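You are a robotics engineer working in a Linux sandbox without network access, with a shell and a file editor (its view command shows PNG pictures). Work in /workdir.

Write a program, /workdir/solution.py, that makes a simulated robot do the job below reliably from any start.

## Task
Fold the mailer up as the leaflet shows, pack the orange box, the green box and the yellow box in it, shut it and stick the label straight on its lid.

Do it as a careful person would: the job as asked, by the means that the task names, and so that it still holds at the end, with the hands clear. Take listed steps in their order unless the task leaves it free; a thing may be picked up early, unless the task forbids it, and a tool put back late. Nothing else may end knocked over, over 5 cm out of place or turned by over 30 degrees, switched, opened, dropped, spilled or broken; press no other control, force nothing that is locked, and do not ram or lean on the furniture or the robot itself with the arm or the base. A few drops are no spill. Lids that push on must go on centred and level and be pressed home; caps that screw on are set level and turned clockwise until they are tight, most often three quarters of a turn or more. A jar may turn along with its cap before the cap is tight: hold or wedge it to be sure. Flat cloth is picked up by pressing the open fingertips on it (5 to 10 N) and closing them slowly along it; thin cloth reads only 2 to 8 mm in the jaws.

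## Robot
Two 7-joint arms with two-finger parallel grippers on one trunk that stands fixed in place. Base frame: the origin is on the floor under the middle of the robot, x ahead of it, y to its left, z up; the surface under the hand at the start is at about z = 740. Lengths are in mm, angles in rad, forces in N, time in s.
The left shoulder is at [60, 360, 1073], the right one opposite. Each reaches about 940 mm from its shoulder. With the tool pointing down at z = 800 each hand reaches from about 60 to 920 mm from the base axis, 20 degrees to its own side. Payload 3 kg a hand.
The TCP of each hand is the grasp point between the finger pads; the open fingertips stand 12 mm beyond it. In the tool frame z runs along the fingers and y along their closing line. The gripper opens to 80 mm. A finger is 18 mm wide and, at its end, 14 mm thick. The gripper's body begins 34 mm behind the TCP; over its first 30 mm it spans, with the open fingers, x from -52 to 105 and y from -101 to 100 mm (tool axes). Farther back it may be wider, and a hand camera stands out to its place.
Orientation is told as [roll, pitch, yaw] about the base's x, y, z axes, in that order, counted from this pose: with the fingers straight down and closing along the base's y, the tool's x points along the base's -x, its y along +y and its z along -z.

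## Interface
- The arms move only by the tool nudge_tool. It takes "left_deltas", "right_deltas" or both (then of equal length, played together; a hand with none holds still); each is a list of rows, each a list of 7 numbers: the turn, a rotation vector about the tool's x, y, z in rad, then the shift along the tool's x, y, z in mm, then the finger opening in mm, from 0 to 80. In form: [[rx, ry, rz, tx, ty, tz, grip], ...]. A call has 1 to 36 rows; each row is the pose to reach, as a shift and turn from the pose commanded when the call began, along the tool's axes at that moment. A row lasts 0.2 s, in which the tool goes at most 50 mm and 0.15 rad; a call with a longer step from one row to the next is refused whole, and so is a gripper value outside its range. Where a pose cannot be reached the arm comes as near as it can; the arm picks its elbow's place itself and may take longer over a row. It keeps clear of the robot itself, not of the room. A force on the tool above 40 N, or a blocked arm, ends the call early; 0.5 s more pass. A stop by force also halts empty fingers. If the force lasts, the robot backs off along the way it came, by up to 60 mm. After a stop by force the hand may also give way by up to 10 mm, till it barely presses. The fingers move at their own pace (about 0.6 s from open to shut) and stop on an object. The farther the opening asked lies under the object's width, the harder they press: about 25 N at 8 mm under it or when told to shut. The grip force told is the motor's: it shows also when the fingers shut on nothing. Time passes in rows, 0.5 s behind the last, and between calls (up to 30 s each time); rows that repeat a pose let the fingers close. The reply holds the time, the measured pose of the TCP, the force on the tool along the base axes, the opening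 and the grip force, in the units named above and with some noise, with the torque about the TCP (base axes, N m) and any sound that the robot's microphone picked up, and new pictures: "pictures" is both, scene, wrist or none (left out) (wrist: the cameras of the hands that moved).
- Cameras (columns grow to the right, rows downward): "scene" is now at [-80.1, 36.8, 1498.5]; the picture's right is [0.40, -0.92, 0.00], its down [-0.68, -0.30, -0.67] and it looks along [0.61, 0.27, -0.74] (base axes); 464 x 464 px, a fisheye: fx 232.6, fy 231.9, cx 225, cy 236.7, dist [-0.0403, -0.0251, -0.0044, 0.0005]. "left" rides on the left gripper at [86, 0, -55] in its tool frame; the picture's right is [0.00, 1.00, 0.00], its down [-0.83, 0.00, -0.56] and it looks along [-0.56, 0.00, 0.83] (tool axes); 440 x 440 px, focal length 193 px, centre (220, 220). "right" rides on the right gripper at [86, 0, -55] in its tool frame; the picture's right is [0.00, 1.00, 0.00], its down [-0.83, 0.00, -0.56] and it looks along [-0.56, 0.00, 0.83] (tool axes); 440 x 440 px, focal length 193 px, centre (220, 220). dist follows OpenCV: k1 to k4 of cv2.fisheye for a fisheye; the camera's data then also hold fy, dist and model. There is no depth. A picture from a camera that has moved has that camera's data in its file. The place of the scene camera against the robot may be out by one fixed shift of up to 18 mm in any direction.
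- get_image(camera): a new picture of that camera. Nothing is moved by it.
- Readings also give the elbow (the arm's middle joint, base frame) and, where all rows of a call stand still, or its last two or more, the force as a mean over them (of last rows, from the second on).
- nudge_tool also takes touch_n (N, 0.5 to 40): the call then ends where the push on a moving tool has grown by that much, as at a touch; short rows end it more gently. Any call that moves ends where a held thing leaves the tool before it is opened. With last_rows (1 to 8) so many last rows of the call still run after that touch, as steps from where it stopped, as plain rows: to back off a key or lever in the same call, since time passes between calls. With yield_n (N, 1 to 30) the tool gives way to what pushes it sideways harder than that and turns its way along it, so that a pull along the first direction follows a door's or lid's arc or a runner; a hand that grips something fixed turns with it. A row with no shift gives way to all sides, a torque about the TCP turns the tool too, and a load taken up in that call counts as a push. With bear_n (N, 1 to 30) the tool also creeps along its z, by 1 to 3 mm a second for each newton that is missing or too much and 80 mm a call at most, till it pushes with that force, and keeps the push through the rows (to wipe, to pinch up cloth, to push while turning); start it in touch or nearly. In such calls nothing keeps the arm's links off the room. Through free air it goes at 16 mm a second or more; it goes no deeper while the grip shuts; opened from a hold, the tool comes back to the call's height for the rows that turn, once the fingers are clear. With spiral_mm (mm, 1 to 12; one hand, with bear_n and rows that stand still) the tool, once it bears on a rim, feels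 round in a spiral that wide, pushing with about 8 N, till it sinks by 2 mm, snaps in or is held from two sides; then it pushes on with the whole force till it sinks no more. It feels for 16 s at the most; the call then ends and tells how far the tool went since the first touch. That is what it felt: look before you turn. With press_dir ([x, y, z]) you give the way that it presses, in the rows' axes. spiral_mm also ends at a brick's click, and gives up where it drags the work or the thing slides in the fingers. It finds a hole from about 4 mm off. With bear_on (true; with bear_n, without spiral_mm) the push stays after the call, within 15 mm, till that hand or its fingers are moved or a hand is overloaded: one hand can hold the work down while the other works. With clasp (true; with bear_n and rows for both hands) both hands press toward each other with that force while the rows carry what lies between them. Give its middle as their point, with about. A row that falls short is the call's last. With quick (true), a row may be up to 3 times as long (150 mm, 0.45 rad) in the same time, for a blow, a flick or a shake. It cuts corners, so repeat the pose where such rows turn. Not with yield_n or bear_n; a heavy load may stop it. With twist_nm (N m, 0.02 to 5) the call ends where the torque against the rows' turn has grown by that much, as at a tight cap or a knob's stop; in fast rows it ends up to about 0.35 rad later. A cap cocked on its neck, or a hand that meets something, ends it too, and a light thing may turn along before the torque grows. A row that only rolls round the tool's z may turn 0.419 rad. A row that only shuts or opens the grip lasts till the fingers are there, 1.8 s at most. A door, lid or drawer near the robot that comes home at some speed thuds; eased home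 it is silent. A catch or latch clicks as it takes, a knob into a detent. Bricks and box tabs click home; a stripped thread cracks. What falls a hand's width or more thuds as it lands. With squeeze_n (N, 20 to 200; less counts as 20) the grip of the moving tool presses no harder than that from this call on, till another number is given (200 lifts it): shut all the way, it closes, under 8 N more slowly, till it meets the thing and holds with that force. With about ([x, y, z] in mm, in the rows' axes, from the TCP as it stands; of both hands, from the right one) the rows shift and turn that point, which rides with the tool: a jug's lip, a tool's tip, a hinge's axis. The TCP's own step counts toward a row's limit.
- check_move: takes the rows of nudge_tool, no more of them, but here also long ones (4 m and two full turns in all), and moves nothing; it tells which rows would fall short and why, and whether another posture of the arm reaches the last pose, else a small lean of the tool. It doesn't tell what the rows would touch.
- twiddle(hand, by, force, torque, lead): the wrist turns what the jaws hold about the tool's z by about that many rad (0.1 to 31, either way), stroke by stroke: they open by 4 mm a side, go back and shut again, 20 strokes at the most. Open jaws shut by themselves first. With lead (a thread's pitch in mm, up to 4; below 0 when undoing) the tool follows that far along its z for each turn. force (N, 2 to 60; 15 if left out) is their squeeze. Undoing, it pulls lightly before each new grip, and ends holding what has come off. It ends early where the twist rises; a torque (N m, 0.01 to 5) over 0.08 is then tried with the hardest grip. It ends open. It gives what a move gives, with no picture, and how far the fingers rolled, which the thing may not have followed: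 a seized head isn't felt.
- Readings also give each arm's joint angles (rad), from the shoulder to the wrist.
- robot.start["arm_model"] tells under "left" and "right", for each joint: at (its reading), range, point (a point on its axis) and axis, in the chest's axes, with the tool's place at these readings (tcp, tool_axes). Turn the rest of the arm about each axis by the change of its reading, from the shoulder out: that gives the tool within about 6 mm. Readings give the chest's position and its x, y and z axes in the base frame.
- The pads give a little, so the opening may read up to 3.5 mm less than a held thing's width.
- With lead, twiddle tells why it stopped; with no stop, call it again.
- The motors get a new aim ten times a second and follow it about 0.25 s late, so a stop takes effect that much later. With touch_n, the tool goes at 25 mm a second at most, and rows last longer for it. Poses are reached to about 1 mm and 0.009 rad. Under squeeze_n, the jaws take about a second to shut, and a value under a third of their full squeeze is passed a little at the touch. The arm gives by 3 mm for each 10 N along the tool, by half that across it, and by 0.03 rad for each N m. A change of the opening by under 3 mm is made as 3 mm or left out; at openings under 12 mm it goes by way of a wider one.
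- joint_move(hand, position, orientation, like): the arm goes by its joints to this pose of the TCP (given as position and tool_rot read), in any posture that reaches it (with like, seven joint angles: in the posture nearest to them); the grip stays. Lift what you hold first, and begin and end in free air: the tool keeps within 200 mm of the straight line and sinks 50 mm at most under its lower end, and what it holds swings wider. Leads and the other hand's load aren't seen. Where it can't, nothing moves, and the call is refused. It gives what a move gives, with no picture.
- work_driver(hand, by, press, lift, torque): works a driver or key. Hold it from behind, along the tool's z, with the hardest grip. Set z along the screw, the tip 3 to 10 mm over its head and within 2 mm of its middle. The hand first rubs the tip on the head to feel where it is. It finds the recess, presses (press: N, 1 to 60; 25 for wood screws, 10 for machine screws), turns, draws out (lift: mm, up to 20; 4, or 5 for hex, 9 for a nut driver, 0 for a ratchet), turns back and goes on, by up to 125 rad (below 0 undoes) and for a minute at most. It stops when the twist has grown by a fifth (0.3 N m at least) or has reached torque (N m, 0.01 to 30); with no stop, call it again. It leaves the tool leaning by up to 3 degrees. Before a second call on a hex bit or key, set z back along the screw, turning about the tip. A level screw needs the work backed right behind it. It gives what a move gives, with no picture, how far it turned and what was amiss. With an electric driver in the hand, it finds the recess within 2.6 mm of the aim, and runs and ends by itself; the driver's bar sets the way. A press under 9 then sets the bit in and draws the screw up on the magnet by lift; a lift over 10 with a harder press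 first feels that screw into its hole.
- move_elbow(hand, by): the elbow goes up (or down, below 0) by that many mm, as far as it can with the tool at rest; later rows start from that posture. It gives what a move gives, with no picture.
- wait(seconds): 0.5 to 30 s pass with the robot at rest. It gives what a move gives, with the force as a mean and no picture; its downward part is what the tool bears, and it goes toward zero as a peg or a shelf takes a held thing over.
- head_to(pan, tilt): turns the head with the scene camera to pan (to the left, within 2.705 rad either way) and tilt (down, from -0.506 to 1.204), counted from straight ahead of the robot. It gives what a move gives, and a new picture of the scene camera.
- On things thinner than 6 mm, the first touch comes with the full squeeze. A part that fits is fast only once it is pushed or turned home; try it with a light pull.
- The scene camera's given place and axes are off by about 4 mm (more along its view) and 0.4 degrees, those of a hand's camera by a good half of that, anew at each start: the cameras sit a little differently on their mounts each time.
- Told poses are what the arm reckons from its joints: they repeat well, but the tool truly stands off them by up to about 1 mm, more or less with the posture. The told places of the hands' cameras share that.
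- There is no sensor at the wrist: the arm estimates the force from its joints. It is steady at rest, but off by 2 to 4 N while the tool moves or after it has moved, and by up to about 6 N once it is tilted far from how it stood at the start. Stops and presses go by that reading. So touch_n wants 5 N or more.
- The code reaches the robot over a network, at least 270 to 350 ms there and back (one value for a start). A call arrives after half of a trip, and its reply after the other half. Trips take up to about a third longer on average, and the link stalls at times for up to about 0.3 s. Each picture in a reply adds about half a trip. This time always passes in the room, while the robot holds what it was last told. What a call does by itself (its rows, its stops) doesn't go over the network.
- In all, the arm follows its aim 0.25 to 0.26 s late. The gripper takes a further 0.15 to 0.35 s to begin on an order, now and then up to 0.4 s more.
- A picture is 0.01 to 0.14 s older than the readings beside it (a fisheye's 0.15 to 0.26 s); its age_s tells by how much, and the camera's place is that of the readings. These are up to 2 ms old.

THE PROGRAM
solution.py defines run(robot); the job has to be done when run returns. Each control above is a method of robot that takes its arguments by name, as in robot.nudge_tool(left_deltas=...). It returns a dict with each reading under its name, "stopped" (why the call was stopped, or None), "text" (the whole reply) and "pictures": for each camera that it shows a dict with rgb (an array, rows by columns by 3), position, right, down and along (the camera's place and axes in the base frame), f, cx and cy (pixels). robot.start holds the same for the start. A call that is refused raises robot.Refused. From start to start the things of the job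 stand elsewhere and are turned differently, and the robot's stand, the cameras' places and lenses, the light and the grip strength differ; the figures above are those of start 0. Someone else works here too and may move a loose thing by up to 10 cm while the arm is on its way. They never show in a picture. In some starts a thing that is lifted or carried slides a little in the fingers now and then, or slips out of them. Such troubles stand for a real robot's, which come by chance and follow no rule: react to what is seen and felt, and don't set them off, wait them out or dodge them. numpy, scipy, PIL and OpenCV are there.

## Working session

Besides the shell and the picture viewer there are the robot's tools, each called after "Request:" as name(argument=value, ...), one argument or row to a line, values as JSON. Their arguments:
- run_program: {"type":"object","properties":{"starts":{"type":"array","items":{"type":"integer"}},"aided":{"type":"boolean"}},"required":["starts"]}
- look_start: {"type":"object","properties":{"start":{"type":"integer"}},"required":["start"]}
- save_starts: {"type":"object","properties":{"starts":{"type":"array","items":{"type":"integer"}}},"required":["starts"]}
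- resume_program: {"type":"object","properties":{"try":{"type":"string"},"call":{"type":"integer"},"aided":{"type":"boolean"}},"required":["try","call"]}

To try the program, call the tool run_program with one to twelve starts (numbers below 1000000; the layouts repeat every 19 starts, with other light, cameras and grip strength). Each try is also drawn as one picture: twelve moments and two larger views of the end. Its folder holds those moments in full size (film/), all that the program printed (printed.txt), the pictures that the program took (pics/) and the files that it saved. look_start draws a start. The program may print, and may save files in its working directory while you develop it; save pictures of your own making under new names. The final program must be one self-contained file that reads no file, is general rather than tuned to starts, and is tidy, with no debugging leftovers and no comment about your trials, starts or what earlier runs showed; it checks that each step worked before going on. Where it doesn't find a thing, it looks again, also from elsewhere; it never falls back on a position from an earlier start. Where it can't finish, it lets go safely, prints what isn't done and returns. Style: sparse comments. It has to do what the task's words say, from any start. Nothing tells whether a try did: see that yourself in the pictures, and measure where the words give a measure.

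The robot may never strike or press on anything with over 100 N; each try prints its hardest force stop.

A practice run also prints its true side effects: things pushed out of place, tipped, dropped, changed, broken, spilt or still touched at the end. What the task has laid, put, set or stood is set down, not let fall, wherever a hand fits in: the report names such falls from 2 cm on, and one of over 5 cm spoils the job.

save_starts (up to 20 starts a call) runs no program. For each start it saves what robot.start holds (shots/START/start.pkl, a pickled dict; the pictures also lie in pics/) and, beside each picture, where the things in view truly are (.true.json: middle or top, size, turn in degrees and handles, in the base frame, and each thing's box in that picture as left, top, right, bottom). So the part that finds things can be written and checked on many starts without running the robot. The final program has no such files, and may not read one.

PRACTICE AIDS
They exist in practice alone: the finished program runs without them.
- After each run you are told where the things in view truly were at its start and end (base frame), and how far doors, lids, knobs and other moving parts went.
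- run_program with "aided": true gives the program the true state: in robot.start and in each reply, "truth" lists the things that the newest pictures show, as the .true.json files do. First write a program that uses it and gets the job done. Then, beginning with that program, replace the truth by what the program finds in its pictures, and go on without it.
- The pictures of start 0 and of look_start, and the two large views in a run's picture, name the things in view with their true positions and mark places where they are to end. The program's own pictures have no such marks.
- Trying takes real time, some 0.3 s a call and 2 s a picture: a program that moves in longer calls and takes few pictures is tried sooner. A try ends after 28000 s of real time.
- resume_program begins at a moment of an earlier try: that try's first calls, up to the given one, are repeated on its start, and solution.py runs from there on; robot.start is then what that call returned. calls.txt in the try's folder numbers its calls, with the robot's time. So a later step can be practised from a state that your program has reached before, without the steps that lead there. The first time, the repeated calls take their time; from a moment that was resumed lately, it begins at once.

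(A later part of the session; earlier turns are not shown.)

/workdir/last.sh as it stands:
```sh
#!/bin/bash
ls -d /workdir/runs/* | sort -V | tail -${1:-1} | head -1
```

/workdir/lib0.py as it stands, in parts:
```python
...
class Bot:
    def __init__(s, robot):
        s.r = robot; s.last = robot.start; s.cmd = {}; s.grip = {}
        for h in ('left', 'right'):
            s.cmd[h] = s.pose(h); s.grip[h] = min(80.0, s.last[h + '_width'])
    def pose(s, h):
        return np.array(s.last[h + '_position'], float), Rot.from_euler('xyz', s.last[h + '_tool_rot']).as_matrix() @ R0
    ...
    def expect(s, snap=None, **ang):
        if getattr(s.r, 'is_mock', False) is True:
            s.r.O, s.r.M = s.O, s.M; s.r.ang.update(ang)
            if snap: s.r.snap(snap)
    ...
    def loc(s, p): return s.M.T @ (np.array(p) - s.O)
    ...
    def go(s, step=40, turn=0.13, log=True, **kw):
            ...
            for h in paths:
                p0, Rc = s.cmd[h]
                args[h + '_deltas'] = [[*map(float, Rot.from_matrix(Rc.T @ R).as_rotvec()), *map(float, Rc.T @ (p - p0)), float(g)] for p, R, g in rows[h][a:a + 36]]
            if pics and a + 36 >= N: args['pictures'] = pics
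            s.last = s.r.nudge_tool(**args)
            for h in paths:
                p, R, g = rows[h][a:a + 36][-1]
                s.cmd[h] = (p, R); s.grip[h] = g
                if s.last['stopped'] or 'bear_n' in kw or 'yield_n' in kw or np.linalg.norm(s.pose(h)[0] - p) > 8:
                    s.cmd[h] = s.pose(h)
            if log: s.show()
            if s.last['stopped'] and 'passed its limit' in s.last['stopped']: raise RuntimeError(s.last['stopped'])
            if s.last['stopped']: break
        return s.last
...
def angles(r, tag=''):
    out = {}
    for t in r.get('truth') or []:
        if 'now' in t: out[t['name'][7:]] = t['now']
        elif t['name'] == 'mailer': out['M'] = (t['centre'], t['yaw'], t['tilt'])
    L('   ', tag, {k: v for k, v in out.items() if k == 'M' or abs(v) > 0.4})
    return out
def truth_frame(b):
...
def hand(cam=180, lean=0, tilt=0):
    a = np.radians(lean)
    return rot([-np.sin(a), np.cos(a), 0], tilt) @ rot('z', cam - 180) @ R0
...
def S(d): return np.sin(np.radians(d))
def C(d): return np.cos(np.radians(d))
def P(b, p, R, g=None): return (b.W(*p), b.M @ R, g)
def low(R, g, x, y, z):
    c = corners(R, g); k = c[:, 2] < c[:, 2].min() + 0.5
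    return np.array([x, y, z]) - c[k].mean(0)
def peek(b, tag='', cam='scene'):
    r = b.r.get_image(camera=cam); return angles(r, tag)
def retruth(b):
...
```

```bash
cd /workdir && cat $(./last.sh)/log.txt | cut -c1-260
```

```text
t=2.7 l [ 0.4 -0.4 22.8] e[ 0.4 -0.4  0.8] F[ 0.1 -0.3  0.3] w80 r [  28.9 -339.4  315.9] e[-0.1  0.1  0. ] F[-0.3 -0.2 -0.5] w80  
t=5.2 l [ 0.7 -0.  14.6] e[ 0.7 -0.   3.6] F[-1.8  0.6  9.5] w80 r [  28.8 -339.4  316. ] e[-0.2  0.1  0.1] F[-0.2 -0.2 -0.6] w80  
t=6.8 l [ 2.4  0.1 14.7] e[2.4 0.1 3.7] F[ 3.1 -0.1  7.9] w80 r [  24.7 -341.2  315.9] e[-0.1  0.   0. ] F[-0.4 -0.1 -0.6] w80  
t=9.8 l [ -0.2 250.1 249.7] e[-0.2  0.1 -0.3] F[-0.4 -1.1 -0.7] w80 r [  25.  -341.2  315.7] e[ 0.2  0.  -0.2] F[0.5 0.7 0.5] w80  
frame [513.1  64.1 740. ] -4.1
     {'M': ([513.0, 64.0, 741.0], -94.0, 0)}
t=13.9 l [46.9 39.8 94.9] e[ 0.5 -0.2 -0. ] F[ 2.5 -0.8  0.4] w80 r [-164.8  -44.9  120.1] e[0.2 0.1 0.1] F[-0.5 -0.5 -0.7] w0  
t=15.2 l [46.5 40.1 22.6] e[0.1 0.1 0.7] F[ 3.3 -0.8  1.3] w80 r [-165.3  -45.3  120.2] e[-0.3 -0.3  0.2] F[-0.6 -0.6 -1.5] w0  
t=17.7 l [46.4 40.2 17.1] e[0.1 0.2 7.2] F[-3.9  1.9 20.1] w80 r [-165.4  -45.2  120.2] e[-0.4 -0.2  0.2] F[-0.6 -0.6 -1.2] w0  
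t=19.5 l [46.7 40.1 17.1] e[0.3 0.1 7.2] F[-3.5  1.7 19.6] w80 r [-152.  -45.   20.] e[ 0. -0.  0.] F[ 0.1 -0.2  0.5] w0  
t=22.2 l [47.2 40.2 17.2] e[0.9 0.2 7.3] F[-1.7  1.  19.3] w80 r [-141.7  -44.6   11.5] e[-1.2  0.4 -0.3] F[-3.5  0.9  0.4] w0  
t=27.1 l [47.8 40.  17.2] e[1.4 0.  7.3] F[-0.6  0.4 18.3] w80 r [-83.  -44.8  66.1] e[0.1 0.2 0.5] F[-1.6 -0.3 -0.5] w0  
    F80 {'M': ([514.0, 64.0, 741.0], -94.0, 0), 'front wall': 1.2}
t=32.5 l [47.8 40.  17.2] e[1.4 0.  7.3] F[-0.6  0.7 18.7] w80 r [-19.4 -44.4  20.8] e[-0.2  0.6 -0.1] F[-0.4 -0.  -0.1] w0  
    F170 {'M': ([514.0, 64.0, 741.0], -94.0, 0), 'front wall': 1.1}
t=37.5 l [48.1 39.8 17.1] e[ 1.7 -0.2  7.2] F[-0.4  0.5 18.6] w80 r [-99.  -45.  150.2] e[ 1.  -0.   0.2] F[-0.6 -0.1  0.6] w0  
t=39.2 l [ 45.9  40.4 134.4] e[-0.4  0.4 -0.5] F[ 1.  -0.5  0.4] w80 r [-98.6 -44.9 149.9] e[ 1.4  0.1 -0.1] F[-0.5  0.1  0.9] w0  
t=42.5 l [ 60.4 279.8 249.9] e[ 0.4 -0.2 -0.1] F[ 2.8 -0.7 -1.9] w80 r [  60.4 -279.8  249.8] e[ 0.4  0.2 -0.2] F[-1.   0.3 -0.2] w0  
frame [514.3  64.  740. ] -3.9
     {'M': ([514.0, 64.0, 742.0], -94.0, 0)}
```

```bash
cd /workdir && for r in 003 004 005 006 007 008 009; do echo == $r; ls runs/${r}_start0 | tr '\n' ' '; echo; sed -n '/^def run/,$p' runs/${r}_start0/solution.py | head -30 | cut -c1-200; done | head -150
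```

```text
== 003
calls.txt film film.png pics printed.txt solution.py 
def run(robot):
    b = Bot(robot)
    r = b.go(right=[([450,-400,1050], R0)], left=[([595,192,1051], R0)])
    print(robot.get_image(camera='left').keys())
    for c in [(900,290,990),(890,200,990),(875,90,990),(860,90,930),(875,200,930),(885,290,930)]:
        p, R = campose(c, [1,-0.15,-0.25])
        b.go(left=[(p, R)], pictures='wrist')
    b.go(left=[([700,250,1000], R0)])
    # blank from above
    for c in [(600,60,1100),(523,200,930),(700,60,950),(470,60,950),(523,140,860)]:
        p, R = campose(c, [0,0,-1], [0,1,0])
        b.go(left=[(p, R)], pictures='wrist')
    # feeder
    b.go(left=[([500,400,1000], R0)])
    for c,l,rr in [((640,444,970),(0,0,-1),(0,1,0)),((470,444,870),(1,0,-0.5),None),((480,330,860),(1,0.7,-0.45),None),((620,270,860),(0.2,1,-0.45),None)]:
        p, R = campose(c, l, rr)
        b.go(left=[(p, R)], pictures='wrist')
== 004
calls.txt film film.png hand.pkl pics printed.txt solution.py 
def run(robot):
    b = Bot(robot)
    P=np.array([520,-130,1000.])
    p,R=campose((520,170,1040),(0,-1,0))
    b.go(left=[([520,250,1050],R0)])
    b.go(left=[(p,R)])
    log=[]
    def shot():
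        r=robot.get_image(camera='left')
        log.append((b.pose('right'),b.grip['right'],r['pictures']['left']))
    for yaw in (0,45,90,135,180):
        b.go(right=[(P,rot('z',yaw)@R0,0 if yaw!=135 else 80)]); shot()
    for yaw in (90,0,-45,-90):
        b.go(right=[(P,rot('z',yaw)@R0,0)]); 
        if yaw<0: shot()
    p,R=campose((520,30,1010),(0,-1,0))
    b.go(left=[(p,R)])
    shot()
    b.go(right=[(P,rot('z',-90)@R0,40)]); shot()
    b.go(right=[(P+[0,-20,0],rot('z',0)@R0,0)]); shot()
    pickle.dump(log,open('hand.pkl','wb'))
== 005
calls.txt film film.png pics printed.txt solution.py 
def run(robot):
    b = Bot(robot)
    M=rot('z',-4.7); O=np.array([523,64.5,740.])
    W=lambda x,y,z: O+M@np.array([x,y,z],float)
    RL=M@rot('z',-90)@R0; RR=M@rot('z',90)@R0
    robot.head_to(pan=0.2,tilt=0.85)
    b.go(left=[(W(0,275,120),RL,0)],right=[(W(0,-60,120),RR,0)])
    b.go(left=[(W(0,275,22),RL,0)],right=[(W(0,-60,24),RR,0)])
    b.go(right=[(W(0,-60,5),RR,0)],touch_n=6,step=2)
    b.go(right=[(None,None)]*3)
    p=b.cmd['right'][0]
    b.go(right=[(p-[0,0,4],None)]*3)
    b.go(left=[(W(0,275,5),RL,0)],touch_n=6,step=2)
    b.go(left=[(None,None)]*3)
    for z in (11,11.5,12,12.5):
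        b.go(left=[(W(0,275,z),RL,0)]*3)
    for y in (260,258,257,256,255,254):
        b.go(left=[(W(0,y,12.3),RL,0)]*3, step=4)
    L=247.5-98.5-2.5
    for th in (3,6,10,15,20,30,40,50,60):
        a=np.radians(th)
        r=b.go(left=[(W(0,98.5+9+L*np.cos(a),12.3+L*np.sin(a)),RL,0)]*3, step=4,pictures='both' if th in (10,30,60) else 'wrist')
        angles(r,th)
    r=b.go(left=[(W(0,330,200),RL,0)],pictures='both'); angles(r,'rel')
    robot.wait(seconds=20)
    angles(robot.get_image(camera='scene'),'later')
== 006
calls.txt film film.png log.txt pics printed.txt solution.py 
def run(robot):
    b = Bot(robot)
    b.M=M=rot('z',-4.7); b.O=np.array([523,64.5,740.]); W=b.W
    RL=M@rot('z',-90)@R0; RR=M@rot('z',90)@R0
    b.go(left=[(W(0,275,120),RL,0)],right=[(W(0,-60,120),RR,0)])
    b.go(left=[(W(0,275,22),RL,0)],right=[(W(0,-60,24),RR,0)])
    b.go(right=[(W(0,-60,8),RR,0)]*3,left=[(W(0,262,12.3),RL,0)]*3,step=4)
    for y in (258,256,254,252):
        r=b.go(left=[(W(0,y,12.3),RL,0)]*3, step=4,pictures='wrist'); angles(r)
    Ln=247.5-98.5-5
    for th in (3,6,10,20,30,40,50,60):
        a=np.radians(th)
        r=b.go(left=[(W(0,98.5+9+Ln*np.cos(a),12.3+Ln*np.sin(a)),RL,0)]*3, step=4,pictures='wrist')
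        angles(r,th)
    r=b.go(left=[(W(0,330,200),RL,0)],pictures='both'); angles(r,'rel')
    robot.wait(seconds=20)
    angles(robot.get_image(camera='scene'),'later')
== 007
calls.txt film film.png log.txt pics printed.txt solution.py 
def run(robot):
    b = Bot(robot)
    b.M=M=rot('z',-4.7); b.O=np.array([523,64.5,740.]); W=b.W
    RL=M@R0; RR=M@rot('x',20)@rot('z',178)@R0
    # drag is not needed: edge overhangs, finger can be a bit low
    b.go(left=[(W(-160,70,160),RL,0)],right=[(W(35,-250,200),M@rot('z',178)@R0,0)])
    b.go(right=[(W(35,-70,40),RR,0)])
    b.go(right=[(W(35,-70,12),RR,0)]*3,left=[(W(-155,70,12.3),RL,0)]*3,step=10)
    def edge(th,Ln=73-4):
        a=np.radians(th)
        return W(-61.5-9-Ln*np.cos(a)-1.5*np.sin(a),70,12.3+Ln*np.sin(a))
    b.go(left=[(edge(0),RL)]*2,step=4)
    for th in (10,20,30,40,50,60):
        r=b.go(left=[(edge(th-5),RL)]+[(edge(th),RL)]*3, step=4,pictures='wrist'); angles(r,th)
    r=b.go(left=[(b.cmd['left'][0]+M@[-60,0,0],RL)]*3,step=6,pictures='wrist'); angles(r,'rel')
    RT=M@rot('y',-60)@R0
    def tip(th,rad=55):
        a=np.radians(th); n=np.array([-np.sin(a),0,-np.cos(a)])
        c=np.array([-61.5-rad*np.cos(a),70,1.5+rad*np.sin(a)])+1.5*n
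        loc=max(([sx*9,0,12] for sx in (-1,1)),key=lambda q:-(M.T@RT@q)@n)
        return W(*c)-RT@loc
    b.go(left=[(W(-190,70,30),RT)])
    for th in (70,80,90,100,110,120,130):
        r=b.go(left=[(tip(t),RT) for t in range(30,th+1,5)]+[(None,None)]*3,pictures='wrist'); angles(r,th)
        r=b.go(left=[(tip(t),RT) for t in range(th,29,-10)]+[(None,None)]*3,pictures='wrist'); angles(r,'rel')
    robot.wait(seconds=30)
    angles(robot.get_image(camera='left'),'later')
    robot.wait(seconds=30)
    angles(robot.get_image(camera='left'),'later')
== 008
calls.txt film film.png log.txt pics printed.txt solution.py 
def run(robot):
    b = Bot(robot)
    b.M=M=rot('z',-4.7); b.O=np.array([523,64.5,740.]); W=b.W
    RL=M@rot('z',-90)@R0; RR=M@rot('x',35)@rot('z',90)@R0
    X=-92
    b.go(left=[(W(X,175,160),RL,0)],right=[(W(X,-100,160),RR,0)])
    b.go(right=[(W(X,0,40),RR,0)],left=[(W(X,175,30),RL,0)])
    b.go(right=[(W(X,0,10),RR,0)]*3,left=[(W(X,175,12.3),RL,0)]*3,step=10)
    def edge(th,Ln=56-3):
        a=np.radians(th)
        return W(X,95+9+Ln*np.cos(a)+1.5*np.sin(a),12.3+Ln*np.sin(a))
    b.go(left=[(edge(0),RL)]*2,step=4)
    for th in (20,40,60):
        r=b.go(left=[(edge(th-15),RL),(edge(th-10),RL),(edge(th-5),RL)]+[(edge(th),RL)]*3, step=4,pictures='wrist'); angles(r,th)
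    r=b.go(left=[(b.cmd['left'][0]+M@[0,60,0],RL)]*3,step=6,pictures='wrist'); angles(r,'rel')
    RT=M@rot('x',-55)@rot('z',-90)@R0
    def tip(th,rad=45):
        a=np.radians(th); n=np.array([0,np.sin(a),-np.cos(a)])
        c=np.array([X,95+rad*np.cos(a),1.5+rad*np.sin(a)])+1.5*n
        loc=max(([sx*9,0,12] for sx in (-1,1)),key=lambda q:-(M.T@RT@q)@n)
        return W(*c)-RT@loc
    b.go(left=[(W(X,190,30),RT)])
    for th in (70,80,90,100,110,120,130):
        r=b.go(left=[(tip(t),RT) for t in range(30,th+1,5)]+[(None,None)]*3,pictures='wrist'); angles(r,th)
        r=b.go(left=[(tip(t),RT) for t in range(th,29,-10)]+[(None,None)]*3,pictures='wrist'); angles(r,'rel')
    robot.wait(seconds=30)
    angles(robot.get_image(camera='left'),'later')
    robot.wait(seconds=30)
```

```bash
cd /workdir && head -14 runs/010_start0/log.txt | cut -c1-220; echo; head -14 runs/012_start2/log.txt | cut -c1-220
```

```text
t=3.6 l [-92.2 175.1 160. ] e[-0.2  0.1  0. ] F[ 0.5 -2.   1. ] w0 r [-91.6 -99.8 159.7] e[ 0.4  0.2 -0.3] F[ 2.1  0.5 -0.7] w0  
t=5.4 l [-92.1 175.3  19.8] e[-0.1  0.3 -0.2] F[ 1.7 -0.6  0.1] w0 r [-91.6 -59.6  21.8] e[ 0.4  0.4 -0.2] F[ 2.   1.8 -1.7] w0  
t=8.6 l [-92.8 175.   12.8] e[-0.8 -0.   0.5] F[ 0.1 -0.3  0.7] w0 r [-91.9 -59.5  18. ] e[0. 0. 0.] F[-1.6 -1.9 20.9] w0  
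t=10.6 l [-91.9 160.5  12.1] e[ 0.1  3.5 -0.2] F[-0.4 11.5  0.1] w0 r [-91.8 -59.9  18. ] e[ 0.1 -0.4  0. ] F[-1.6 -2.7 21. ] w0  
t=13.6 l [-92.3 157.6  30.6] e[-0.3  3.2  0.2] F[0.3 7.8 0.4] w0 r [-91.9 -60.2  18.2] e[ 0.1 -0.7  0.2] F[-1.5 -3.  21. ] w0  
    20 {'M': ([523.0, 64.0, 742.0], -94.0, 0), 'left front ear': 18.8}
t=16.7 l [-92.2 148.3  48.2] e[-0.2  2.8  1.8] F[ 0.  10.4  3.1] w0 r [-91.8 -60.2  18.2] e[ 0.2 -0.7  0.2] F[-1.3 -3.  20.8] w0  
    40 {'M': ([523.0, 64.0, 742.0], -94.0, 0), 'left front ear': 38.7}
t=19.8 l [-92.1 133.3  61.7] e[-0.1  1.5  3.5] F[-0.7 10.5  8.2] w0 r [-91.8 -60.2  18.2] e[ 0.2 -0.7  0.2] F[-1.1 -2.9 20.8] w0  
    60 {'M': ([523.0, 64.0, 742.0], -94.0, 0), 'left front ear': 58.8}
t=23.3 l [-92.1 191.8  57.8] e[-0.1 -0.  -0.4] F[ 1.8 -0.3  0.7] w0 r [-91.8 -60.2  18.2] e[ 0.2 -0.7  0.2] F[-1.3 -2.7 20.9] w0  
    rel {'M': ([523.0, 64.0, 742.0], -94.0, 0), 'left front ear': 27.6}
t=26.7 l [-92.6 184.4  33.6] e[-0.6 -0.6 -0.4] F[ 4.7 -0.6 -0.7] w0 r [-91.7 -60.2  18.2] e[ 0.3 -0.7  0.2] F[-1.3 -2.6 20.9] w0  
t=30.0 l [-92.4 126.5  43.3] e[-0.4 -0.3 -0.8] F[ 3.2  2.3 -1.4] w0 r [-91.7 -60.2  18.2] e[ 0.3 -0.7  0.2] F[-1.1 -2.6 21. ] w0  

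t=3.5 l [-91.8 175.1 159.7] e[ 0.2  0.1 -0.3] F[-3.   1.6 -0.3] w0 r [ -91.7 -101.1  159.4] e[ 0.3 -1.1 -0.6] F[-3.1 -0.1  0.9] w0  
t=6.7 l [-92.1 174.7  19.7] e[-0.1 -0.3 -0.3] F[-2.8  1.1  0.9] w0 r [-92.4 -80.8  21.5] e[-0.4 -0.8 -0.5] F[-1.7 -0.4  1.4] w0  
t=9.5 l [-92.3 175.   12.5] e[-0.3  0.   0.2] F[-1.4  1.6  0.1] w0 r [-91.9 -80.2  17.5] e[ 0.1 -0.2  7.5] F[-6.6 -1.2 23.5] w0  
t=11.6 l [-91.8 160.5  12.4] e[0.2 3.5 0.1] F[-1.9 12.  -0.7] w0 r [-91.7 -80.5  17.5] e[ 0.3 -0.5  7.5] F[-6.1 -2.2 23.6] w0  
t=18.4 l [-92.2 189.5  58.2] e[-0.2 -0.5  0.2] F[-1.5 -0.7 -1.8] w0 r [-91.5 -80.9  17.6] e[ 0.5 -0.9  7.6] F[-5.9 -2.9 24.1] w0  
    rel {'M': ([455.0, -38.0, 742.0], -91.0, 0), 'left front ear': 27.6}
t=19.9 l [-92.1 189.6  58.2] e[-0.1 -0.4  0.2] F[-1.  -1.1 -1.5] w0 r [ -92.4 -135.2   22.1] e[-0.4 -0.2  0.1] F[-1.8  0.1  0.8] w0  
t=22.6 l [-92.4 189.8  58.3] e[-0.4 -0.2  0.3] F[-1.  -0.9 -1.2] w0 r [ -92.  -135.1   17.5] e[ 0.  -0.1  7.5] F[-7.2 -0.2 26.6] w0  
t=25.2 l [-91.6 150.   17.4] e[0.4 0.  0.4] F[-2.1  2.2 -2.1] w0 r [ -91.9 -135.1   17.5] e[ 0.1 -0.1  7.5] F[-6.2  1.7 25. ] w0  
t=29.0 l [-92.3 111.8  47.9] e[-0.3  0.3  0.6] F[-3.3  2.4 -1.2] w0 r [ -91.8 -135.1   17.5] e[ 0.2 -0.1  7.5] F[-6.4  0.6 24.7] w0  
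    90 {'M': ([456.0, -38.0, 742.0], -91.0, 0), 'left front ear': 88.4, 'right back ear': 1.3}
t=31.7 l [-91.8 149.8  24. ] e[0.2 0.1 0.5] F[-2.9  1.4 -1.8] w0 r [ -91.7 -135.2   17.5] e[ 0.3 -0.2  7.5] F[-7.1 -0.8 28.4] w0  
    rel dwell 0 {'M': ([456.0, -38.0, 742.0], -91.0, 0), 'left front ear': 44.7, 'right back ear': 1.3}
t=35.7 l [-91.7 111.6  48.1] e[0.3 0.2 0.8] F[-3.7  3.8 -3.2] w0 r [ -91.6 -135.2   17.5] e[ 0.4 -0.2  7.5] F[-6.3  0.1 25.1] w0  
```

```bash
cd /workdir && head -18 runs/007_start0/log.txt | cut -c1-220; echo;  head -24 runs/006_start0/log.txt | cut -c1-260; echo; head -8 runs/008_start0/log.txt | cut -c1-220
```

```text
t=5.6 l [-160.1   70.2  159.8] e[-0.1  0.2 -0.2] F[2.3 0.1 0.8] w0 r [  35.1 -250.4  200.2] e[ 0.1 -0.4  0.2] F[ 0.4  0.2 -1.3] w0  
t=8.0 l [-160.1   70.1  160.1] e[-0.1  0.1  0.1] F[0.9 0.1 1.4] w0 r [ 34.8 -69.7  40.2] e[-0.2  0.3  0.2] F[0.7 0.1 1.7] w0  
t=12.3 l [-155.8   70.5   12.1] e[-0.8  0.5 -0.2] F[1.2 0.3 1.8] w0 r [ 35.6 -69.2  18. ] e[0.6 0.8 6. ] F[-1.2  0.3 11.9] w0  
t=14.3 l [-140.8   70.2   12.2] e[-1.3  0.2 -0.1] F[-1.5  1.1  1. ] w0 r [ 36.3 -69.4  18.2] e[1.3 0.6 6.2] F[-0.6 -0.1 11.5] w0  
t=16.4 l [-138.9   69.8   23.8] e[-0.2 -0.2 -0.5] F[ 1.2  1.7 -1.2] w0 r [ 36.6 -69.3  18.2] e[1.6 0.7 6.2] F[ 0.   0.  11.3] w0  
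    10 {'M': ([526.0, 65.0, 741.0], -96.0, 0), 'front wall': 0.8}
t=18.8 l [-135.9   70.2   35.8] e[-0.1  0.2 -0.1] F[ 1.4  2.4 -1.6] w0 r [ 36.6 -69.3  18.2] e[1.6 0.7 6.2] F[ 0.   0.  11.3] w0  
    20 {'M': ([526.0, 65.0, 741.0], -96.0, 0), 'front wall': 0.7}
t=21.1 l [-130.9   69.7   46.9] e[ 0.2 -0.3  0.1] F[ 1.1 -0.  -1.2] w0 r [ 36.6 -69.3  18.2] e[1.6 0.7 6.2] F[-0.   0.1 11.3] w0  
    30 {'M': ([526.0, 65.0, 741.0], -96.0, 0), 'front wall': 0.7}
t=23.4 l [-124.6   70.3   57. ] e[-0.3  0.3  0.3] F[ 0.9  0.8 -1. ] w0 r [ 36.6 -69.2  18.2] e[1.6 0.8 6.2] F[ 0.1  0.2 11.3] w0  
    40 {'M': ([526.0, 65.0, 741.0], -96.0, 0), 'front wall': 0.7}
t=25.8 l [-115.8   70.2   65.3] e[0.2 0.2 0.1] F[ 0.6  2.1 -1. ] w0 r [ 36.6 -69.2  18.2] e[1.6 0.8 6.2] F[-0.   0.2 11.4] w0  
    50 {'M': ([526.0, 65.0, 741.0], -96.0, 0), 'front wall': 0.7}
t=28.1 l [-106.5   70.2   71.7] e[-0.2  0.2 -0.4] F[1.2 1.7 0.6] w0 r [ 36.6 -69.2  18.2] e[1.6 0.8 6.2] F[-0.   0.2 11.3] w0  
    60 {'M': ([526.0, 65.0, 741.0], -96.0, 0), 'front wall': 0.7}
t=31.7 l [-166.5   70.2   72.3] e[-0.2  0.2  0.2] F[3.3 2.1 1.2] w0 r [ 36.7 -69.2  18.2] e[1.7 0.8 6.2] F[ 0.1  0.2 11.3] w0  
    rel {'M': ([526.0, 65.0, 741.0], -96.0, 0), 'front wall': 0.7}

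t=3.3 l [ -0.  275.1 120.1] e[-0.   0.1  0.1] F[ 0.  -1.7  0.9] w0 r [ -0.2 -59.4 119.4] e[-0.2  0.6 -0.6] F[-1.3  0.7  0. ] w0  
t=4.8 l [  0.7 275.   22.4] e[ 0.7 -0.   0.4] F[ 3.2 -0.6  2.5] w0 r [ -0.  -59.7  24.1] e[-0.   0.3  0.1] F[ 0.1 -0.5  0.1] w0  
t=7.1 l [ -0.3 262.1  13. ] e[-0.3  0.1  0.7] F[0.4 1.2 1.8] w0 r [  1.1 -59.7  15.5] e[1.1 0.3 7.5] F[-3.2 -3.6 16.7] w0  
t=8.8 l [ -0.2 258.   12.7] e[-0.2  0.   0.4] F[0.7 1.2 1.5] w0 r [  1.1 -59.7  15.5] e[1.1 0.3 7.5] F[-3.2 -3.2 16.5] w0  
     {'M': ([523.0, 65.0, 741.0], -95.0, 0)}
t=10.5 l [ -0.4 257.9  12.9] e[-0.4  1.9  0.6] F[0.5 6.4 1.3] w0 r [  1.1 -59.6  15.5] e[1.1 0.4 7.5] F[-3.  -3.6 16.6] w0  
     {'M': ([523.0, 65.0, 741.0], -95.0, 0)}
t=12.3 l [ -0.3 257.9  12.6] e[-0.3  3.9  0.3] F[-0.7  8.6  2.7] w0 r [  1.1 -59.7  15.5] e[1.1 0.3 7.5] F[-3.  -3.7 16.5] w0  
     {'M': ([523.0, 65.0, 741.0], -95.0, 0)}
t=14.1 l [  0.1 257.   12.8] e[0.1 5.  0.5] F[ 0.3 12.8  1.4] w0 r [  1.4 -60.4  15.5] e[ 1.4 -0.4  7.5] F[-2.9 -5.1 16.9] w0  
     {'M': ([524.0, 64.0, 741.0], -95.0, 0)}
t=16.0 l [ -0.1 256.3  19.9] e[-0.1  5.   0.1] F[ 2.4 12.   0.9] w0 r [  1.5 -60.8  15.5] e[ 1.5 -0.8  7.5] F[-2.  -6.2 17.2] w0  
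    3 {'M': ([524.0, 63.0, 741.0], -95.0, 0), 'left inner wall': 2.9, 'left wall top': 2.8}
t=18.0 l [ -0.3 254.8  28. ] e[-0.3  4.1  0.6] F[ 1.7 11.3  1.3] w0 r [  1.6 -60.9  15.5] e[ 1.6 -0.9  7.5] F[-1.9 -6.3 17.1] w0  
    6 {'M': ([524.0, 63.0, 741.0], -95.0, 0), 'left inner wall': 6.2, 'left wall top': 5.8}
t=20.2 l [ -0.3 252.5  37.8] e[-0.3  3.2  0.5] F[1.4 9.3 1. ] w0 r [  1.6 -60.9  15.5] e[ 1.6 -0.9  7.5] F[-1.8 -6.2 17.1] w0  
    10 {'M': ([524.0, 63.0, 741.0], -95.0, 0), 'left inner wall': 10.0, 'left wall top': 9.7}
t=23.0 l [ -0.1 244.2  61.8] e[-0.1  1.4  0.2] F[0.2 4.3 1.3] w0 r [  1.6 -60.9  15.5] e[ 1.6 -0.9  7.5] F[-1.7 -6.  17.1] w0  
    20 {'M': ([524.0, 63.0, 741.0], -95.0, 0), 'left inner wall': 13.5, 'left wall top': 13.8, 'left outer wall': 5.7}
t=25.9 l [  0.1 232.5  84.5] e[0.1 0.3 0.2] F[ 1.8  0.6 -0.9] w0 r [  1.7 -60.8  15.5] e[ 1.7 -0.8  7.5] F[-1.7 -5.5 17. ] w0  
    30 {'M': ([524.0, 64.0, 741.0], -95.0, 0), 'left inner wall': -1.2, 'left wall top': -1.2, 'left outer wall': 1.2}
t=28.8 l [  0.2 217.6 104.6] e[ 0.2 -0.2 -0.3] F[1.8 1.7 0. ] w0 r [  1.7 -60.7  15.5] e[ 1.7 -0.7  7.5] F[-1.5 -5.2 16.8] w0  
    40 {'M': ([524.0, 64.0, 741.0], -95.0, 0), 'left inner wall': -1.2, 'left wall top': -1.2, 'left outer wall': 1.2}
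t=31.7 l [ -0.6 200.6 122.5] e[-0.6  0.6 -0.1] F[2.8 2.6 0.6] w0 r [  1.8 -60.6  15.5] e[ 1.8 -0.6  7.5] F[-1.3 -4.9 16.8] w0  

t=3.4 l [-91.5 175.  160.3] e[ 0.5 -0.   0.3] F[ 0.8 -0.6  0.8] w0 r [-92.1 -99.1 160.1] e[-0.1  0.9  0.1] F[ 2.1  1.7 -0.7] w0  
t=5.3 l [-91.8 174.8  29.8] e[ 0.2 -0.2 -0.2] F[ 1.  -1.2  0.9] w0 r [-92.    0.3  39.4] e[-0.   0.3 -0.6] F[ 1.8  0.1 -0.9] w0  
t=7.0 l [-92.  175.4  17.3] e[0. 0. 0.] F[-0.2 -0.2 -0.9] w0 r [-91.9   0.1  18.7] e[0. 0. 0.] F[ 2.5  0.6 -0.4] w7 stopped in row 4 (right hand): the force on the tool passed its limit  ['stops so far: 1, the hardest at
t=9.3 l [-91.9 156.8  12.1] e[ 0.1 -0.2 -0.2] F[0.1 0.6 2.4] w0 r [-91.7  -0.1  18.7] e[ 0.2 -0.2  0. ] F[ 1.5 -0.5  0.8] w0  ['stops so far: 1, the hardest at 40 N']
t=12.2 l [-92.1 154.8  30.4] e[-0.1  0.5 -0. ] F[ 1.  -0.   0.6] w0 r [-91.8  -0.   18.7] e[ 0.1 -0.1  0. ] F[ 1.2 -0.1  0.7] w0  ['stops so far: 1, the hardest at 40 N']
    20 {'M': ([523.0, 61.0, 742.0], -94.0, 0)}
t=15.4 l [-92.3 145.6  46.4] e[-0.3  0.1  0. ] F[ 2.1 -0.1 -0.2] w0 r [-91.8  -0.   18.7] e[ 0.1 -0.1  0. ] F[ 1.2 -0.2  0.8] w0  ['stops so far: 1, the hardest at 40 N']
    40 {'M': ([523.0, 61.0, 742.0], -94.0, 0)}
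```

```bash
cd /workdir
cat > exp.py <<'E'
HN = {1: 'left', -1: 'right'}
def press(b, h, x, y, R, g=80, depth=8, **kw):
    b.go(**{h: [P(b, low(R, g, x, y, 7), R, g)]})
    b.go(**{h: [P(b, low(R, g, x, y, 3 - depth), R, g)]}, step=1.6)
def bite(b, h, out, want=3.3):
    """advance against an edge until the arm is bent by want; returns the measured TCP"""
    for _ in range(4):
        p = b.loc(b.pose(h)[0]); e = (p - b.loc(b.cmd[h][0])) @ out
        if e > want - 0.8: return p
        b.go(**{h: [(b.cmd[h][0] - b.M @ out * min(4, 1.5 * (want - e)), None)]}, step=2)
    raise RuntimeError('no edge')
def front(b):
    s = 1 if np.arctan2(b.M[1, 0], b.M[0, 0]) > 0 else -1
    H, U = HN[s], HN[-s]
    RH = hand(180, 0, 36); Y = -40 * s; YH = 45 * s
    b.go(**{H: [P(b, low(RH, 80, 45, YH, 80), RH, 80)], U: [P(b, (-165, Y, 120), hand(), 0)]})
    b.go(**{H: [P(b, low(RH, 80, 45, YH, 7), RH, 80)], U: [P(b, (-152, Y, 20), hand(), 0)]})
    b.go(**{H: [P(b, low(RH, 80, 45, YH, -6), RH, 80)], U: [P(b, (-152, Y, 11.8), hand(), 0)]}, step=1.6)
    b.go(**{U: [P(b, (-138.5, Y, 11.8), hand())]}, step=3)
    x0 = bite(b, U, np.array([-1., 0, 0]))[0] + 9 + 73
    def tip(th):
        R = hand(180, 180, np.interp(th, [0, 50, 90], [0, 10, 20])); d = np.interp(th, [0, 25, 60], [3.5, 3.5, 1.5])
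        if th <= 80:
            e = np.array([x0 - (73 - d) * C(th) - 1.5 * S(th), Y, 1.5 + (73 - d) * S(th) - 1.5 * C(th)])
            e += R[:, 2] * np.interp(th, [0, 40, 80], [0.2, 1.5, 14])
        else:
            e = np.array([x0 - 56 * C(th) - 1.5 * S(th), Y, 1.5 + 56 * S(th) - 1.5 * C(th)])
        return P(b, e - R @ [-9, 0, 12], R, 0)
    b.go(**{U: [tip(t) for t in range(4, 41, 4)]}); b.expect(F=40); peek(b, 'F40', U)
    b.go(**{U: [tip(t) for t in range(44, 81, 4)]}); b.expect('F80', F=80); peek(b, 'F80', U)
    b.expect(F=170)
    b.go(**{U: [tip(t) for t in range(90, 171, 5)] + [(None, None)] * 2}); b.expect('F170', F=170); peek(b, 'F170', U)
    b.go(**{U: [tip(t) for t in range(160, 89, -10)] + [P(b, (-100, Y, 75), hand()), P(b, (-100, Y, 150), hand())]})
    b.expect(F=95); peek(b, 'rel', U)
    b.go(**{H: [P(b, low(RH, 80, 45, YH, 120), RH, 80), P(b, (60, 280 * s, 250), hand())]})
    return s
def align(b, s, x, y):
    U = HN[-s]; R = hand(-90 * s)
    b.go(**{U: [P(b, (-62, -25 * s, 150), R, 50), P(b, (-62, -25 * s, 55), R, 50)]})
    b.go(**{U: [P(b, (-61.5, -25 * s, 55), R, 0)] * 3})
    b.O = np.array([x, y, 740.]); b.M = np.eye(3); b.expect()
    b.go(**{U: [P(b, (-61.5, -25 * s, 55), R, 0)]}, step=10, turn=0.06)
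    b.go(**{U: [P(b, (-61.5, -25 * s, 55), R, 50)] * 2 + [P(b, (-61.5, -25 * s, 150), R, 50)]})
def park(b):
    b.go(left=[P(b, (30, 280, 260), hand())], right=[P(b, (30, -280, 260), hand())]); retruth(b)
def run(robot):
    b = Bot(robot)
    truth_frame(b); b.expect()
    s = front(b)
    align(b, s, 500, 65)
    park(b)
E
cat lib0.py exp.py > solution.py; for s in 0 5 7 10 12 15; do echo start $s; python3 mock.py $s; done
```

```text
start 0
3  rfing+/base:-9.0 rfing-/base:-9.0
start 5
1  IK left err0 margin0.11 j4
2  IK left err0 margin0.13 j4
3  rfing+/base:-9.0 rfing-/base:-9.0
start 7
3  rfing+/base:-9.0 rfing-/base:-9.0
start 10
3  lfing+/base:-9.0 lfing-/base:-9.0
start 12
3  rfing+/base:-9.0 rfing-/base:-9.0
start 15
3  lfing+/base:-9.0 lfing-/base:-9.0Traceback (most recent call last):
  File "/workdir/mock.py", line 57, in <module>
    r=Mock(int(sys.argv[1]) if len(sys.argv)>1 else 0); m.run(r); r.film('v/film.png')
                                                        ~~~~~^^^
  File "/workdir/solution.py", line 166, in run
    s = front(b)
  File "/workdir/solution.py", line 137, in front
    x0 = bite(b, U, np.array([-1., 0, 0]))[0] + 9 + 73
         ~~~~^^^^^^^^^^^^^^^^^^^^^^^^^^^^^
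  File "/workdir/solution.py", line 128, in bite
    raise RuntimeError('no edge')
RuntimeError: no edge
Traceback (most recent call last):
  File "/workdir/mock.py", line 57, in <module>
    r=Mock(int(sys.argv[1]) if len(sys.argv)>1 else 0); m.run(r); r.film('v/film.png')
                                                        ~~~~~^^^
  File "/workdir/solution.py", line 166, in run
    s = front(b)
  File "/workdir/solution.py", line 137, in front
    x0 = bite(b, U, np.array([-1., 0, 0]))[0] + 9 + 73
         ~~~~^^^^^^^^^^^^^^^^^^^^^^^^^^^^^
  File "/workdir/solution.py", line 128, in bite
    raise RuntimeError('no edge')
RuntimeError: no edge
Traceback (most recent call last):
  File "/workdir/mock.py", line 57, in <module>
    r=Mock(int(sys.argv[1]) if len(sys.argv)>1 else 0); m.run(r); r.film('v/film.png')
                                                        ~~~~~^^^
  File "/workdir/solution.py", line 166, in run
    s = front(b)
  File "/workdir/solution.py", line 137, in front
    x0 = bite(b, U, np.array([-1., 0, 0]))[0] + 9 + 73
         ~~~~^^^^^^^^^^^^^^^^^^^^^^^^^^^^^
  File "/workdir/solution.py", line 128, in bite
    raise RuntimeError('no edge')
RuntimeError: no edge
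Traceback (most recent call last):
  File "/workdir/mock.py", line 57, in <module>
    r=Mock(int(sys.argv[1]) if len(sys.argv)>1 else 0); m.run(r); r.film('v/film.png')
                                                        ~~~~~^^^
  File "/workdir/solution.py", line 166, in run
    s = front(b)
  File "/workdir/solution.py", line 137, in front
    x0 = bite(b, U, np.array([-1., 0, 0]))[0] + 9 + 73
         ~~~~^^^^^^^^^^^^^^^^^^^^^^^^^^^^^
  File "/workdir/solution.py", line 128, in bite
    raise RuntimeError('no edge')
RuntimeError: no edge
Traceback (most recent call last):
  File "/workdir/mock.py", line 57, in <module>
    r=Mock(int(sys.argv[1]) if len(sys.argv)>1 else 0); m.run(r); r.film('v/film.png')
                                                        ~~~~~^^^
  File "/workdir/solution.py", line 166, in run
    s = front(b)
  File "/workdir/solution.py", line 137, in front
    x0 = bite(b, U, np.array([-1., 0, 0]))[0] + 9 + 73
         ~~~~^^^^^^^^^^^^^^^^^^^^^^^^^^^^^
  File "/workdir/solution.py", line 128, in bite
    raise RuntimeError('no edge')
RuntimeError: no edge
Traceback (most recent call last):
  File "/workdir/mock.py", line 57, in <module>
    r=Mock(int(sys.argv[1]) if len(sys.argv)>1 else 0); m.run(r); r.film('v/film.png')
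                                                        ~~~~~^^^
  File "/workdir/solution.py", line 166, in run
    s = front(b)
  File "/workdir/solution.py", line 137, in front
    x0 = bite(b, U, np.array([-1., 0, 0]))[0] + 9 + 73
         ~~~~^^^^^^^^^^^^^^^^^^^^^^^^^^^^^
  File "/workdir/solution.py", line 128, in bite
    raise RuntimeError('no edge')
RuntimeError: no edge
```

```bash
cd /workdir && sed -i 's/np.linalg.norm(s.pose(h)\[0\] - p) > 8:/np.linalg.norm(s.pose(h)[0] - p) > 16:/' lib0.py && sed -i 's/        if e > want - 0.8: return p/        if b.mock: return p + 5 * out\n        if e > want - 0.8: return p/' exp.py && sed -i "s/s.r = robot; s.last/s.mock = getattr(robot, 'is_mock', False) is True; s.r = robot; s.last/" lib0.py
cat > mk.sh <<'E'
#!/bin/bash
cd /workdir; cat lib0.py exp.py > solution.py
for s in "$@"; do echo start $s; python3 mock.py $s 2>&1 | tail -40; done
E
chmod +x mk.sh; ./mk.sh 0 5 7 10 12 15
```

```text
start 0
3  rfing+/base:-9.0 rfing-/base:-9.0
7  lbody/rcam:12.9 lgrip7/rcam:24.3
8  lbody/rcam:14.0
11  lfing+/F:-7.9
12  lfing-/F:-14.6 lfing+/F:-7.9
start 5
1  IK left err0 margin0.11 j4
2  IK left err0 margin0.13 j4
3  rfing+/base:-9.0 rfing-/base:-9.0
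7  lbody/rcam:12.9 lgrip7/rcam:24.3
8  lbody/rcam:14.0
9  IK right err0 margin0.13 j4
11  lfing+/F:-7.9
12  lfing+/F:-13.6
start 7
3  rfing+/base:-9.0 rfing-/base:-9.0
7  lbody/rcam:12.9 lgrip7/rcam:24.3
8  lbody/rcam:14.0
11  lfing+/F:-7.9
12  lfing-/F:-11.5 lfing+/F:-7.9
start 10
3  lfing+/base:-9.0 lfing-/base:-9.0
7  lcam/rbody:12.9 lcam/rgrip7:24.3
8  lcam/rbody:14.0
11  rfing-/F:-7.9
12  rfing+/F:-12.6 rfing-/F:-7.9
start 12
3  rfing+/base:-9.0 rfing-/base:-9.0
7  lbody/rcam:12.9 lgrip7/rcam:24.3
8  lbody/rcam:14.0
9  IK right err0 margin0.12 j4
11  lfing+/F:-7.9
12  lfing+/F:-8.7
start 15
3  lfing+/base:-9.0 lfing-/base:-9.0
7  lcam/rbody:12.9 lcam/rgrip7:24.3
8  lcam/rbody:14.0
11  rfing-/F:-7.9
12  rfing+/F:-11.3 rfing-/F:-7.9
```

Request:
run_program(
  starts=[0],
  aided=true,
)

```text
start 0: the program ran to its end; ended at 45 s after 19 calls; force stops 0; side effects: none; picture: runs/014_start0/film.png
truly, at the start (base frame, mm): mailer middle [523.0, 65.0, 741.0], turned -95.0 degrees; orange box middle [584.0, -273.0, 756.0], turned -84.0 degrees; mailer inside top [527.0, 64.0, 743.0], turned -95.0 degrees; green box middle [668.0, -269.0, 756.0], turned -91.0 degrees; yellow box middle [752.0, -264.0, 756.0], turned -85.0 degrees; label middle [661.0, 444.0, 815.0], turned -91.0 degrees; mailer left back ear middle [629.0, 179.0, 741.0], turned to 0.0 degrees (shut 90.0, open 0.0); mailer left outer wall middle [534.0, 199.0, 741.0], turned to 0.0 degrees (shut 90.0, open 0.0); mailer left wall top middle [537.0, 239.0, 741.0], turned to 0.0 degrees (shut 90.0, open 0.0); mailer left inner wall middle [540.0, 278.0, 741.0], turned to 0.0 degrees (shut 90.0, open 0.0); mailer left lid wing middle [726.0, 163.0, 741.0], turned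 to 0.0 degrees (shut 90.0, open 0.0); mailer right inner wall middle [506.0, -149.0, 741.0], turned to 0.0 degrees (shut 90.0, open 0.0); mailer back wall middle [621.0, 57.0, 741.0], turned to -0.0 degrees (shut 90.0, open 0.0); service kit board middle [669.0, -268.0, 744.0], turned -87.0 degrees; mailer left front ear middle [437.0, 195.0, 741.0], turned to -0.0 degrees (shut 90.0, open 0.0); mailer right wall top middle [509.0, -110.0, 741.0], turned to 0.0 degrees (shut 90.0, open 0.0)
truly, at the end (base frame, mm): mailer middle [525.0, 66.0, 741.0], turned -95.0 degrees; orange box middle [584.0, -273.0, 756.0], turned -84.0 degrees; mailer inside top [529.0, 66.0, 743.0], turned -95.0 degrees; green box middle [668.0, -269.0, 756.0], turned -91.0 degrees; yellow box middle [752.0, -264.0, 756.0], turned -85.0 degrees; label middle [661.0, 444.0, 815.0], turned -91.0 degrees; mailer right inner wall middle [506.0, -147.0, 742.0], turned to -0.0 degrees (shut 90.0, open 0.0); mailer left inner wall middle [545.0, 279.0, 742.0], turned to -0.0 degrees (shut 90.0, open 0.0); mailer right wall top middle [509.0, -108.0, 742.0], turned to -0.0 degrees (shut 90.0, open 0.0); mailer left wall top middle [542.0, 240.0, 742.0], turned to -0.0 degrees (shut 90.0, open 0.0); label feeder middle [687.0, 444.0, 777.0], turned -91.0 degrees; service kit board middle [669.0, -268.0, 744.0], turned -87.0 degrees; mailer right outer wall middle [513.0, -69.0, 742.0], turned to 0.0 degrees (shut 90.0, open 0.0); mailer left outer wall middle [538.0, 200.0, 742.0], turned to 0.0 degrees (shut 90.0, open 0.0); mailer right back ear middle [610.0, -65.0, 742.0], turned to 0.0 degrees (shut 90.0, open 0.0); mailer left front ear middle [441.0, 197.0, 742.0], turned to 0.0 degrees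 (shut 90.0, open 0.0)
truly, parts that move: mailer left back ear turns from 90 (shut) to 0 (open) degrees: 0 at the start, 0 to 0 on the way, 0 at the end; mailer left outer wall turns from 90 (shut) to 0 (open) degrees: 0 at the start, 0 to 0 on the way, 0 at the end; mailer left wall top turns from 90 (shut) to 0 (open) degrees: 0 at the start, 0 to 0 on the way, -0 at the end; mailer left inner wall turns from 90 (shut) to 0 (open) degrees: 0 at the start, 0 to 0 on the way, -0 at the end; mailer left lid wing turns from 90 (shut) to 0 (open) degrees: 0 at the start, 0 to 0 on the way, 0 at the end; mailer right inner wall turns from 90 (shut) to 0 (open) degrees: 0 at the start, 0 to 0 on the way, -0 at the end; mailer back wall turns from 90 (shut) to 0 (open) degrees: -0 at the start, -0 to -0 on the way, 0 at the end; mailer left front ear turns from 90 (shut) to 0 (open) degrees: -0 at the start, -0 to -0 on the way, 0 at the end
```

```bash
cd /workdir && cat $(./last.sh)/log.txt | cut -c1-260
```

```text
t=2.7 l [-165.4   39.8  119.9] e[-0.4 -0.2 -0.1] F[0.3 0.  0.2] w0 r [ 44.7 -44.3  95.1] e[-0.   0.7  0.1] F[-0.4  0.3 -0.1] w80  
t=4.4 l [-152.    40.3   19.8] e[ 0.   0.3 -0.2] F[ 1.1 -0.2  0.8] w0 r [ 45.1 -45.4  21.9] e[ 0.3 -0.4 -0.1] F[ 0.   1.1 -1. ] w80  
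t=7.1 l [-152.    40.    11.9] e[ 0.  -0.   0.1] F[0.4 0.  1.4] w0 r [ 45.7 -44.5  18.4] e[1.  0.5 9.4] F[-4.6 -2.6 20.8] w80  
t=9.2 l [-141.1   40.    11.1] e[-2.6  0.  -0.7] F[-5.8  0.7  2.3] w0 r [ 46.8 -44.3  18.1] e[2.1 0.7 9.1] F[-2.5 -0.9 20.5] w80  
t=12.1 l [-124.6   39.7   54.8] e[-0.2 -0.3  0.1] F[-0.1 -0.4  0.7] w0 r [ 47.7 -44.   18.3] e[2.9 1.  9.3] F[-1.2 -0.6 20.1] w80  
    F40 {'M': ([527.0, 66.0, 741.0], -95.0, 0)}
t=15.5 l [-81.3  40.4  67.5] e[-0.3  0.4  0.5] F[2.2 0.9 0.3] w0 r [ 47.7 -44.   18.3] e[2.9 1.  9.3] F[-0.7  0.5 19.6] w80  
    F80 {'M': ([527.0, 66.0, 741.0], -95.0, 0)}
t=20.9 l [-17.2  40.1  21.4] e[-0.4  0.1  0.5] F[ 0.3  1.2 -0.9] w0 r [ 47.7 -43.9  18.3] e[2.9 1.1 9.3] F[-1.   0.2 19.8] w80  
    F170 {'M': ([527.0, 66.0, 741.0], -95.0, 0)}
t=25.9 l [-100.    40.   149.8] e[-0.   0.  -0.2] F[ 1.6  0.8 -0.6] w0 r [ 47.7 -43.9  18.3] e[2.9 1.1 9.3] F[-0.8  0.  19.8] w80  
    rel {'M': ([527.0, 66.0, 741.0], -95.0, 0)}
t=29.6 l [-99.2  40.5 149.8] e[ 0.8  0.5 -0.2] F[ 1.8  0.9 -0.2] w0 r [  59.7 -280.7  249.2] e[-0.3 -0.7 -0.8] F[-0.3  1.1  0.2] w80  
t=34.4 l [-61.6  24.7  55.5] e[ 0.4 -0.3  0.5] F[ 1.7 -0.3  0.3] w50 r [  60.1 -279.9  250.1] e[0.1 0.1 0.1] F[-0.5  0.4 -0.2] w80  
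t=36.5 l [-61.7  25.   55.4] e[-0.2 -0.   0.4] F[ 1.9 -0.   0.2] w0 r [  60.1 -280.   250.2] e[0.1 0.  0.2] F[-0.6  0.3 -0.1] w80  
t=38.0 l [-60.8  25.2  55.3] e[0.7 0.2 0.3] F[ 4.2 -1.1 -0.8] w0 r [  60.5 -284.2  250.1] e[0.1 0.1 0.1] F[-0.4  0.2 -0.6] w80  
t=40.5 l [-61.9  25.7 150.3] e[-0.4  0.7  0.3] F[ 2.2  0.6 -0.7] w50 r [  60.6 -284.2  250.1] e[0.2 0.1 0.1] F[-0.4  0.4 -0.1] w80  
t=44.2 l [ 30.1 280.5 260. ] e[0.1 0.5 0. ] F[ 1.  -0.7  1.8] w50 r [  30.3 -279.9  259.3] e[ 0.3  0.1 -0.7] F[ 0.1 -1.1  0.4] w80  
frame [525.3  66.  740. ] -5.4
     {'M': ([525.0, 66.0, 741.0], -95.0, 0)}
```

```bash
cd /workdir && cp exp.py exp_a.py && cat >> exp.py <<'E'
def run(robot):
    b = Bot(robot)
    truth_frame(b); b.expect()
    H, U = 'right', 'left'
    RH = hand(180, 0, 25); Y = 25; YH = -25
    b.go(**{H: [P(b, low(RH, 80, 45, YH, 80), RH, 80)], U: [P(b, (-165, Y, 120), hand(), 0)]})
    b.go(**{H: [P(b, low(RH, 80, 45, YH, 7), RH, 80)], U: [P(b, (-152, Y, 20), hand(), 0)]})
    b.go(**{H: [P(b, low(RH, 80, 45, YH, -8), RH, 80)], U: [P(b, (-152, Y, 12.2), hand(), 0)]}, step=1.6)
    b.go(**{H: [P(b, low(RH, 80, 41, YH, -8), RH, 80)]}, step=1.6)
    b.go(**{U: [P(b, (-138.5, Y, 12.2), hand())]}, step=3)
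    x0 = bite(b, U, np.array([-1., 0, 0]), 4.5)[0] + 9 + 73
    def tip(th):
        R = hand(180, 180, np.interp(th, [2, 12], [0, 22])); d = np.interp(th, [0, 25, 60], [4.5, 3.5, 1.5])
        e = np.array([x0 - (73 - d) * C(th) - 1.5 * S(th), Y, 1.5 + (73 - d) * S(th) - 1.5 * C(th)])
        return P(b, e - R @ [-9, 0, 12], R, 0)
    for t in (1, 2, 4, 6, 9, 12, 16, 22, 30, 40):
        r = b.go(**{U: [tip(t), (None, None), (None, None)]}, pictures='wrist', step=3, turn=0.05); angles(r, t)
E
./mk.sh 0
```

```text
start 0
3  rfing+/base:-11.0 rfing-/base:-11.0
4  rfing+/base:-11.0 rfing-/base:-11.0
```

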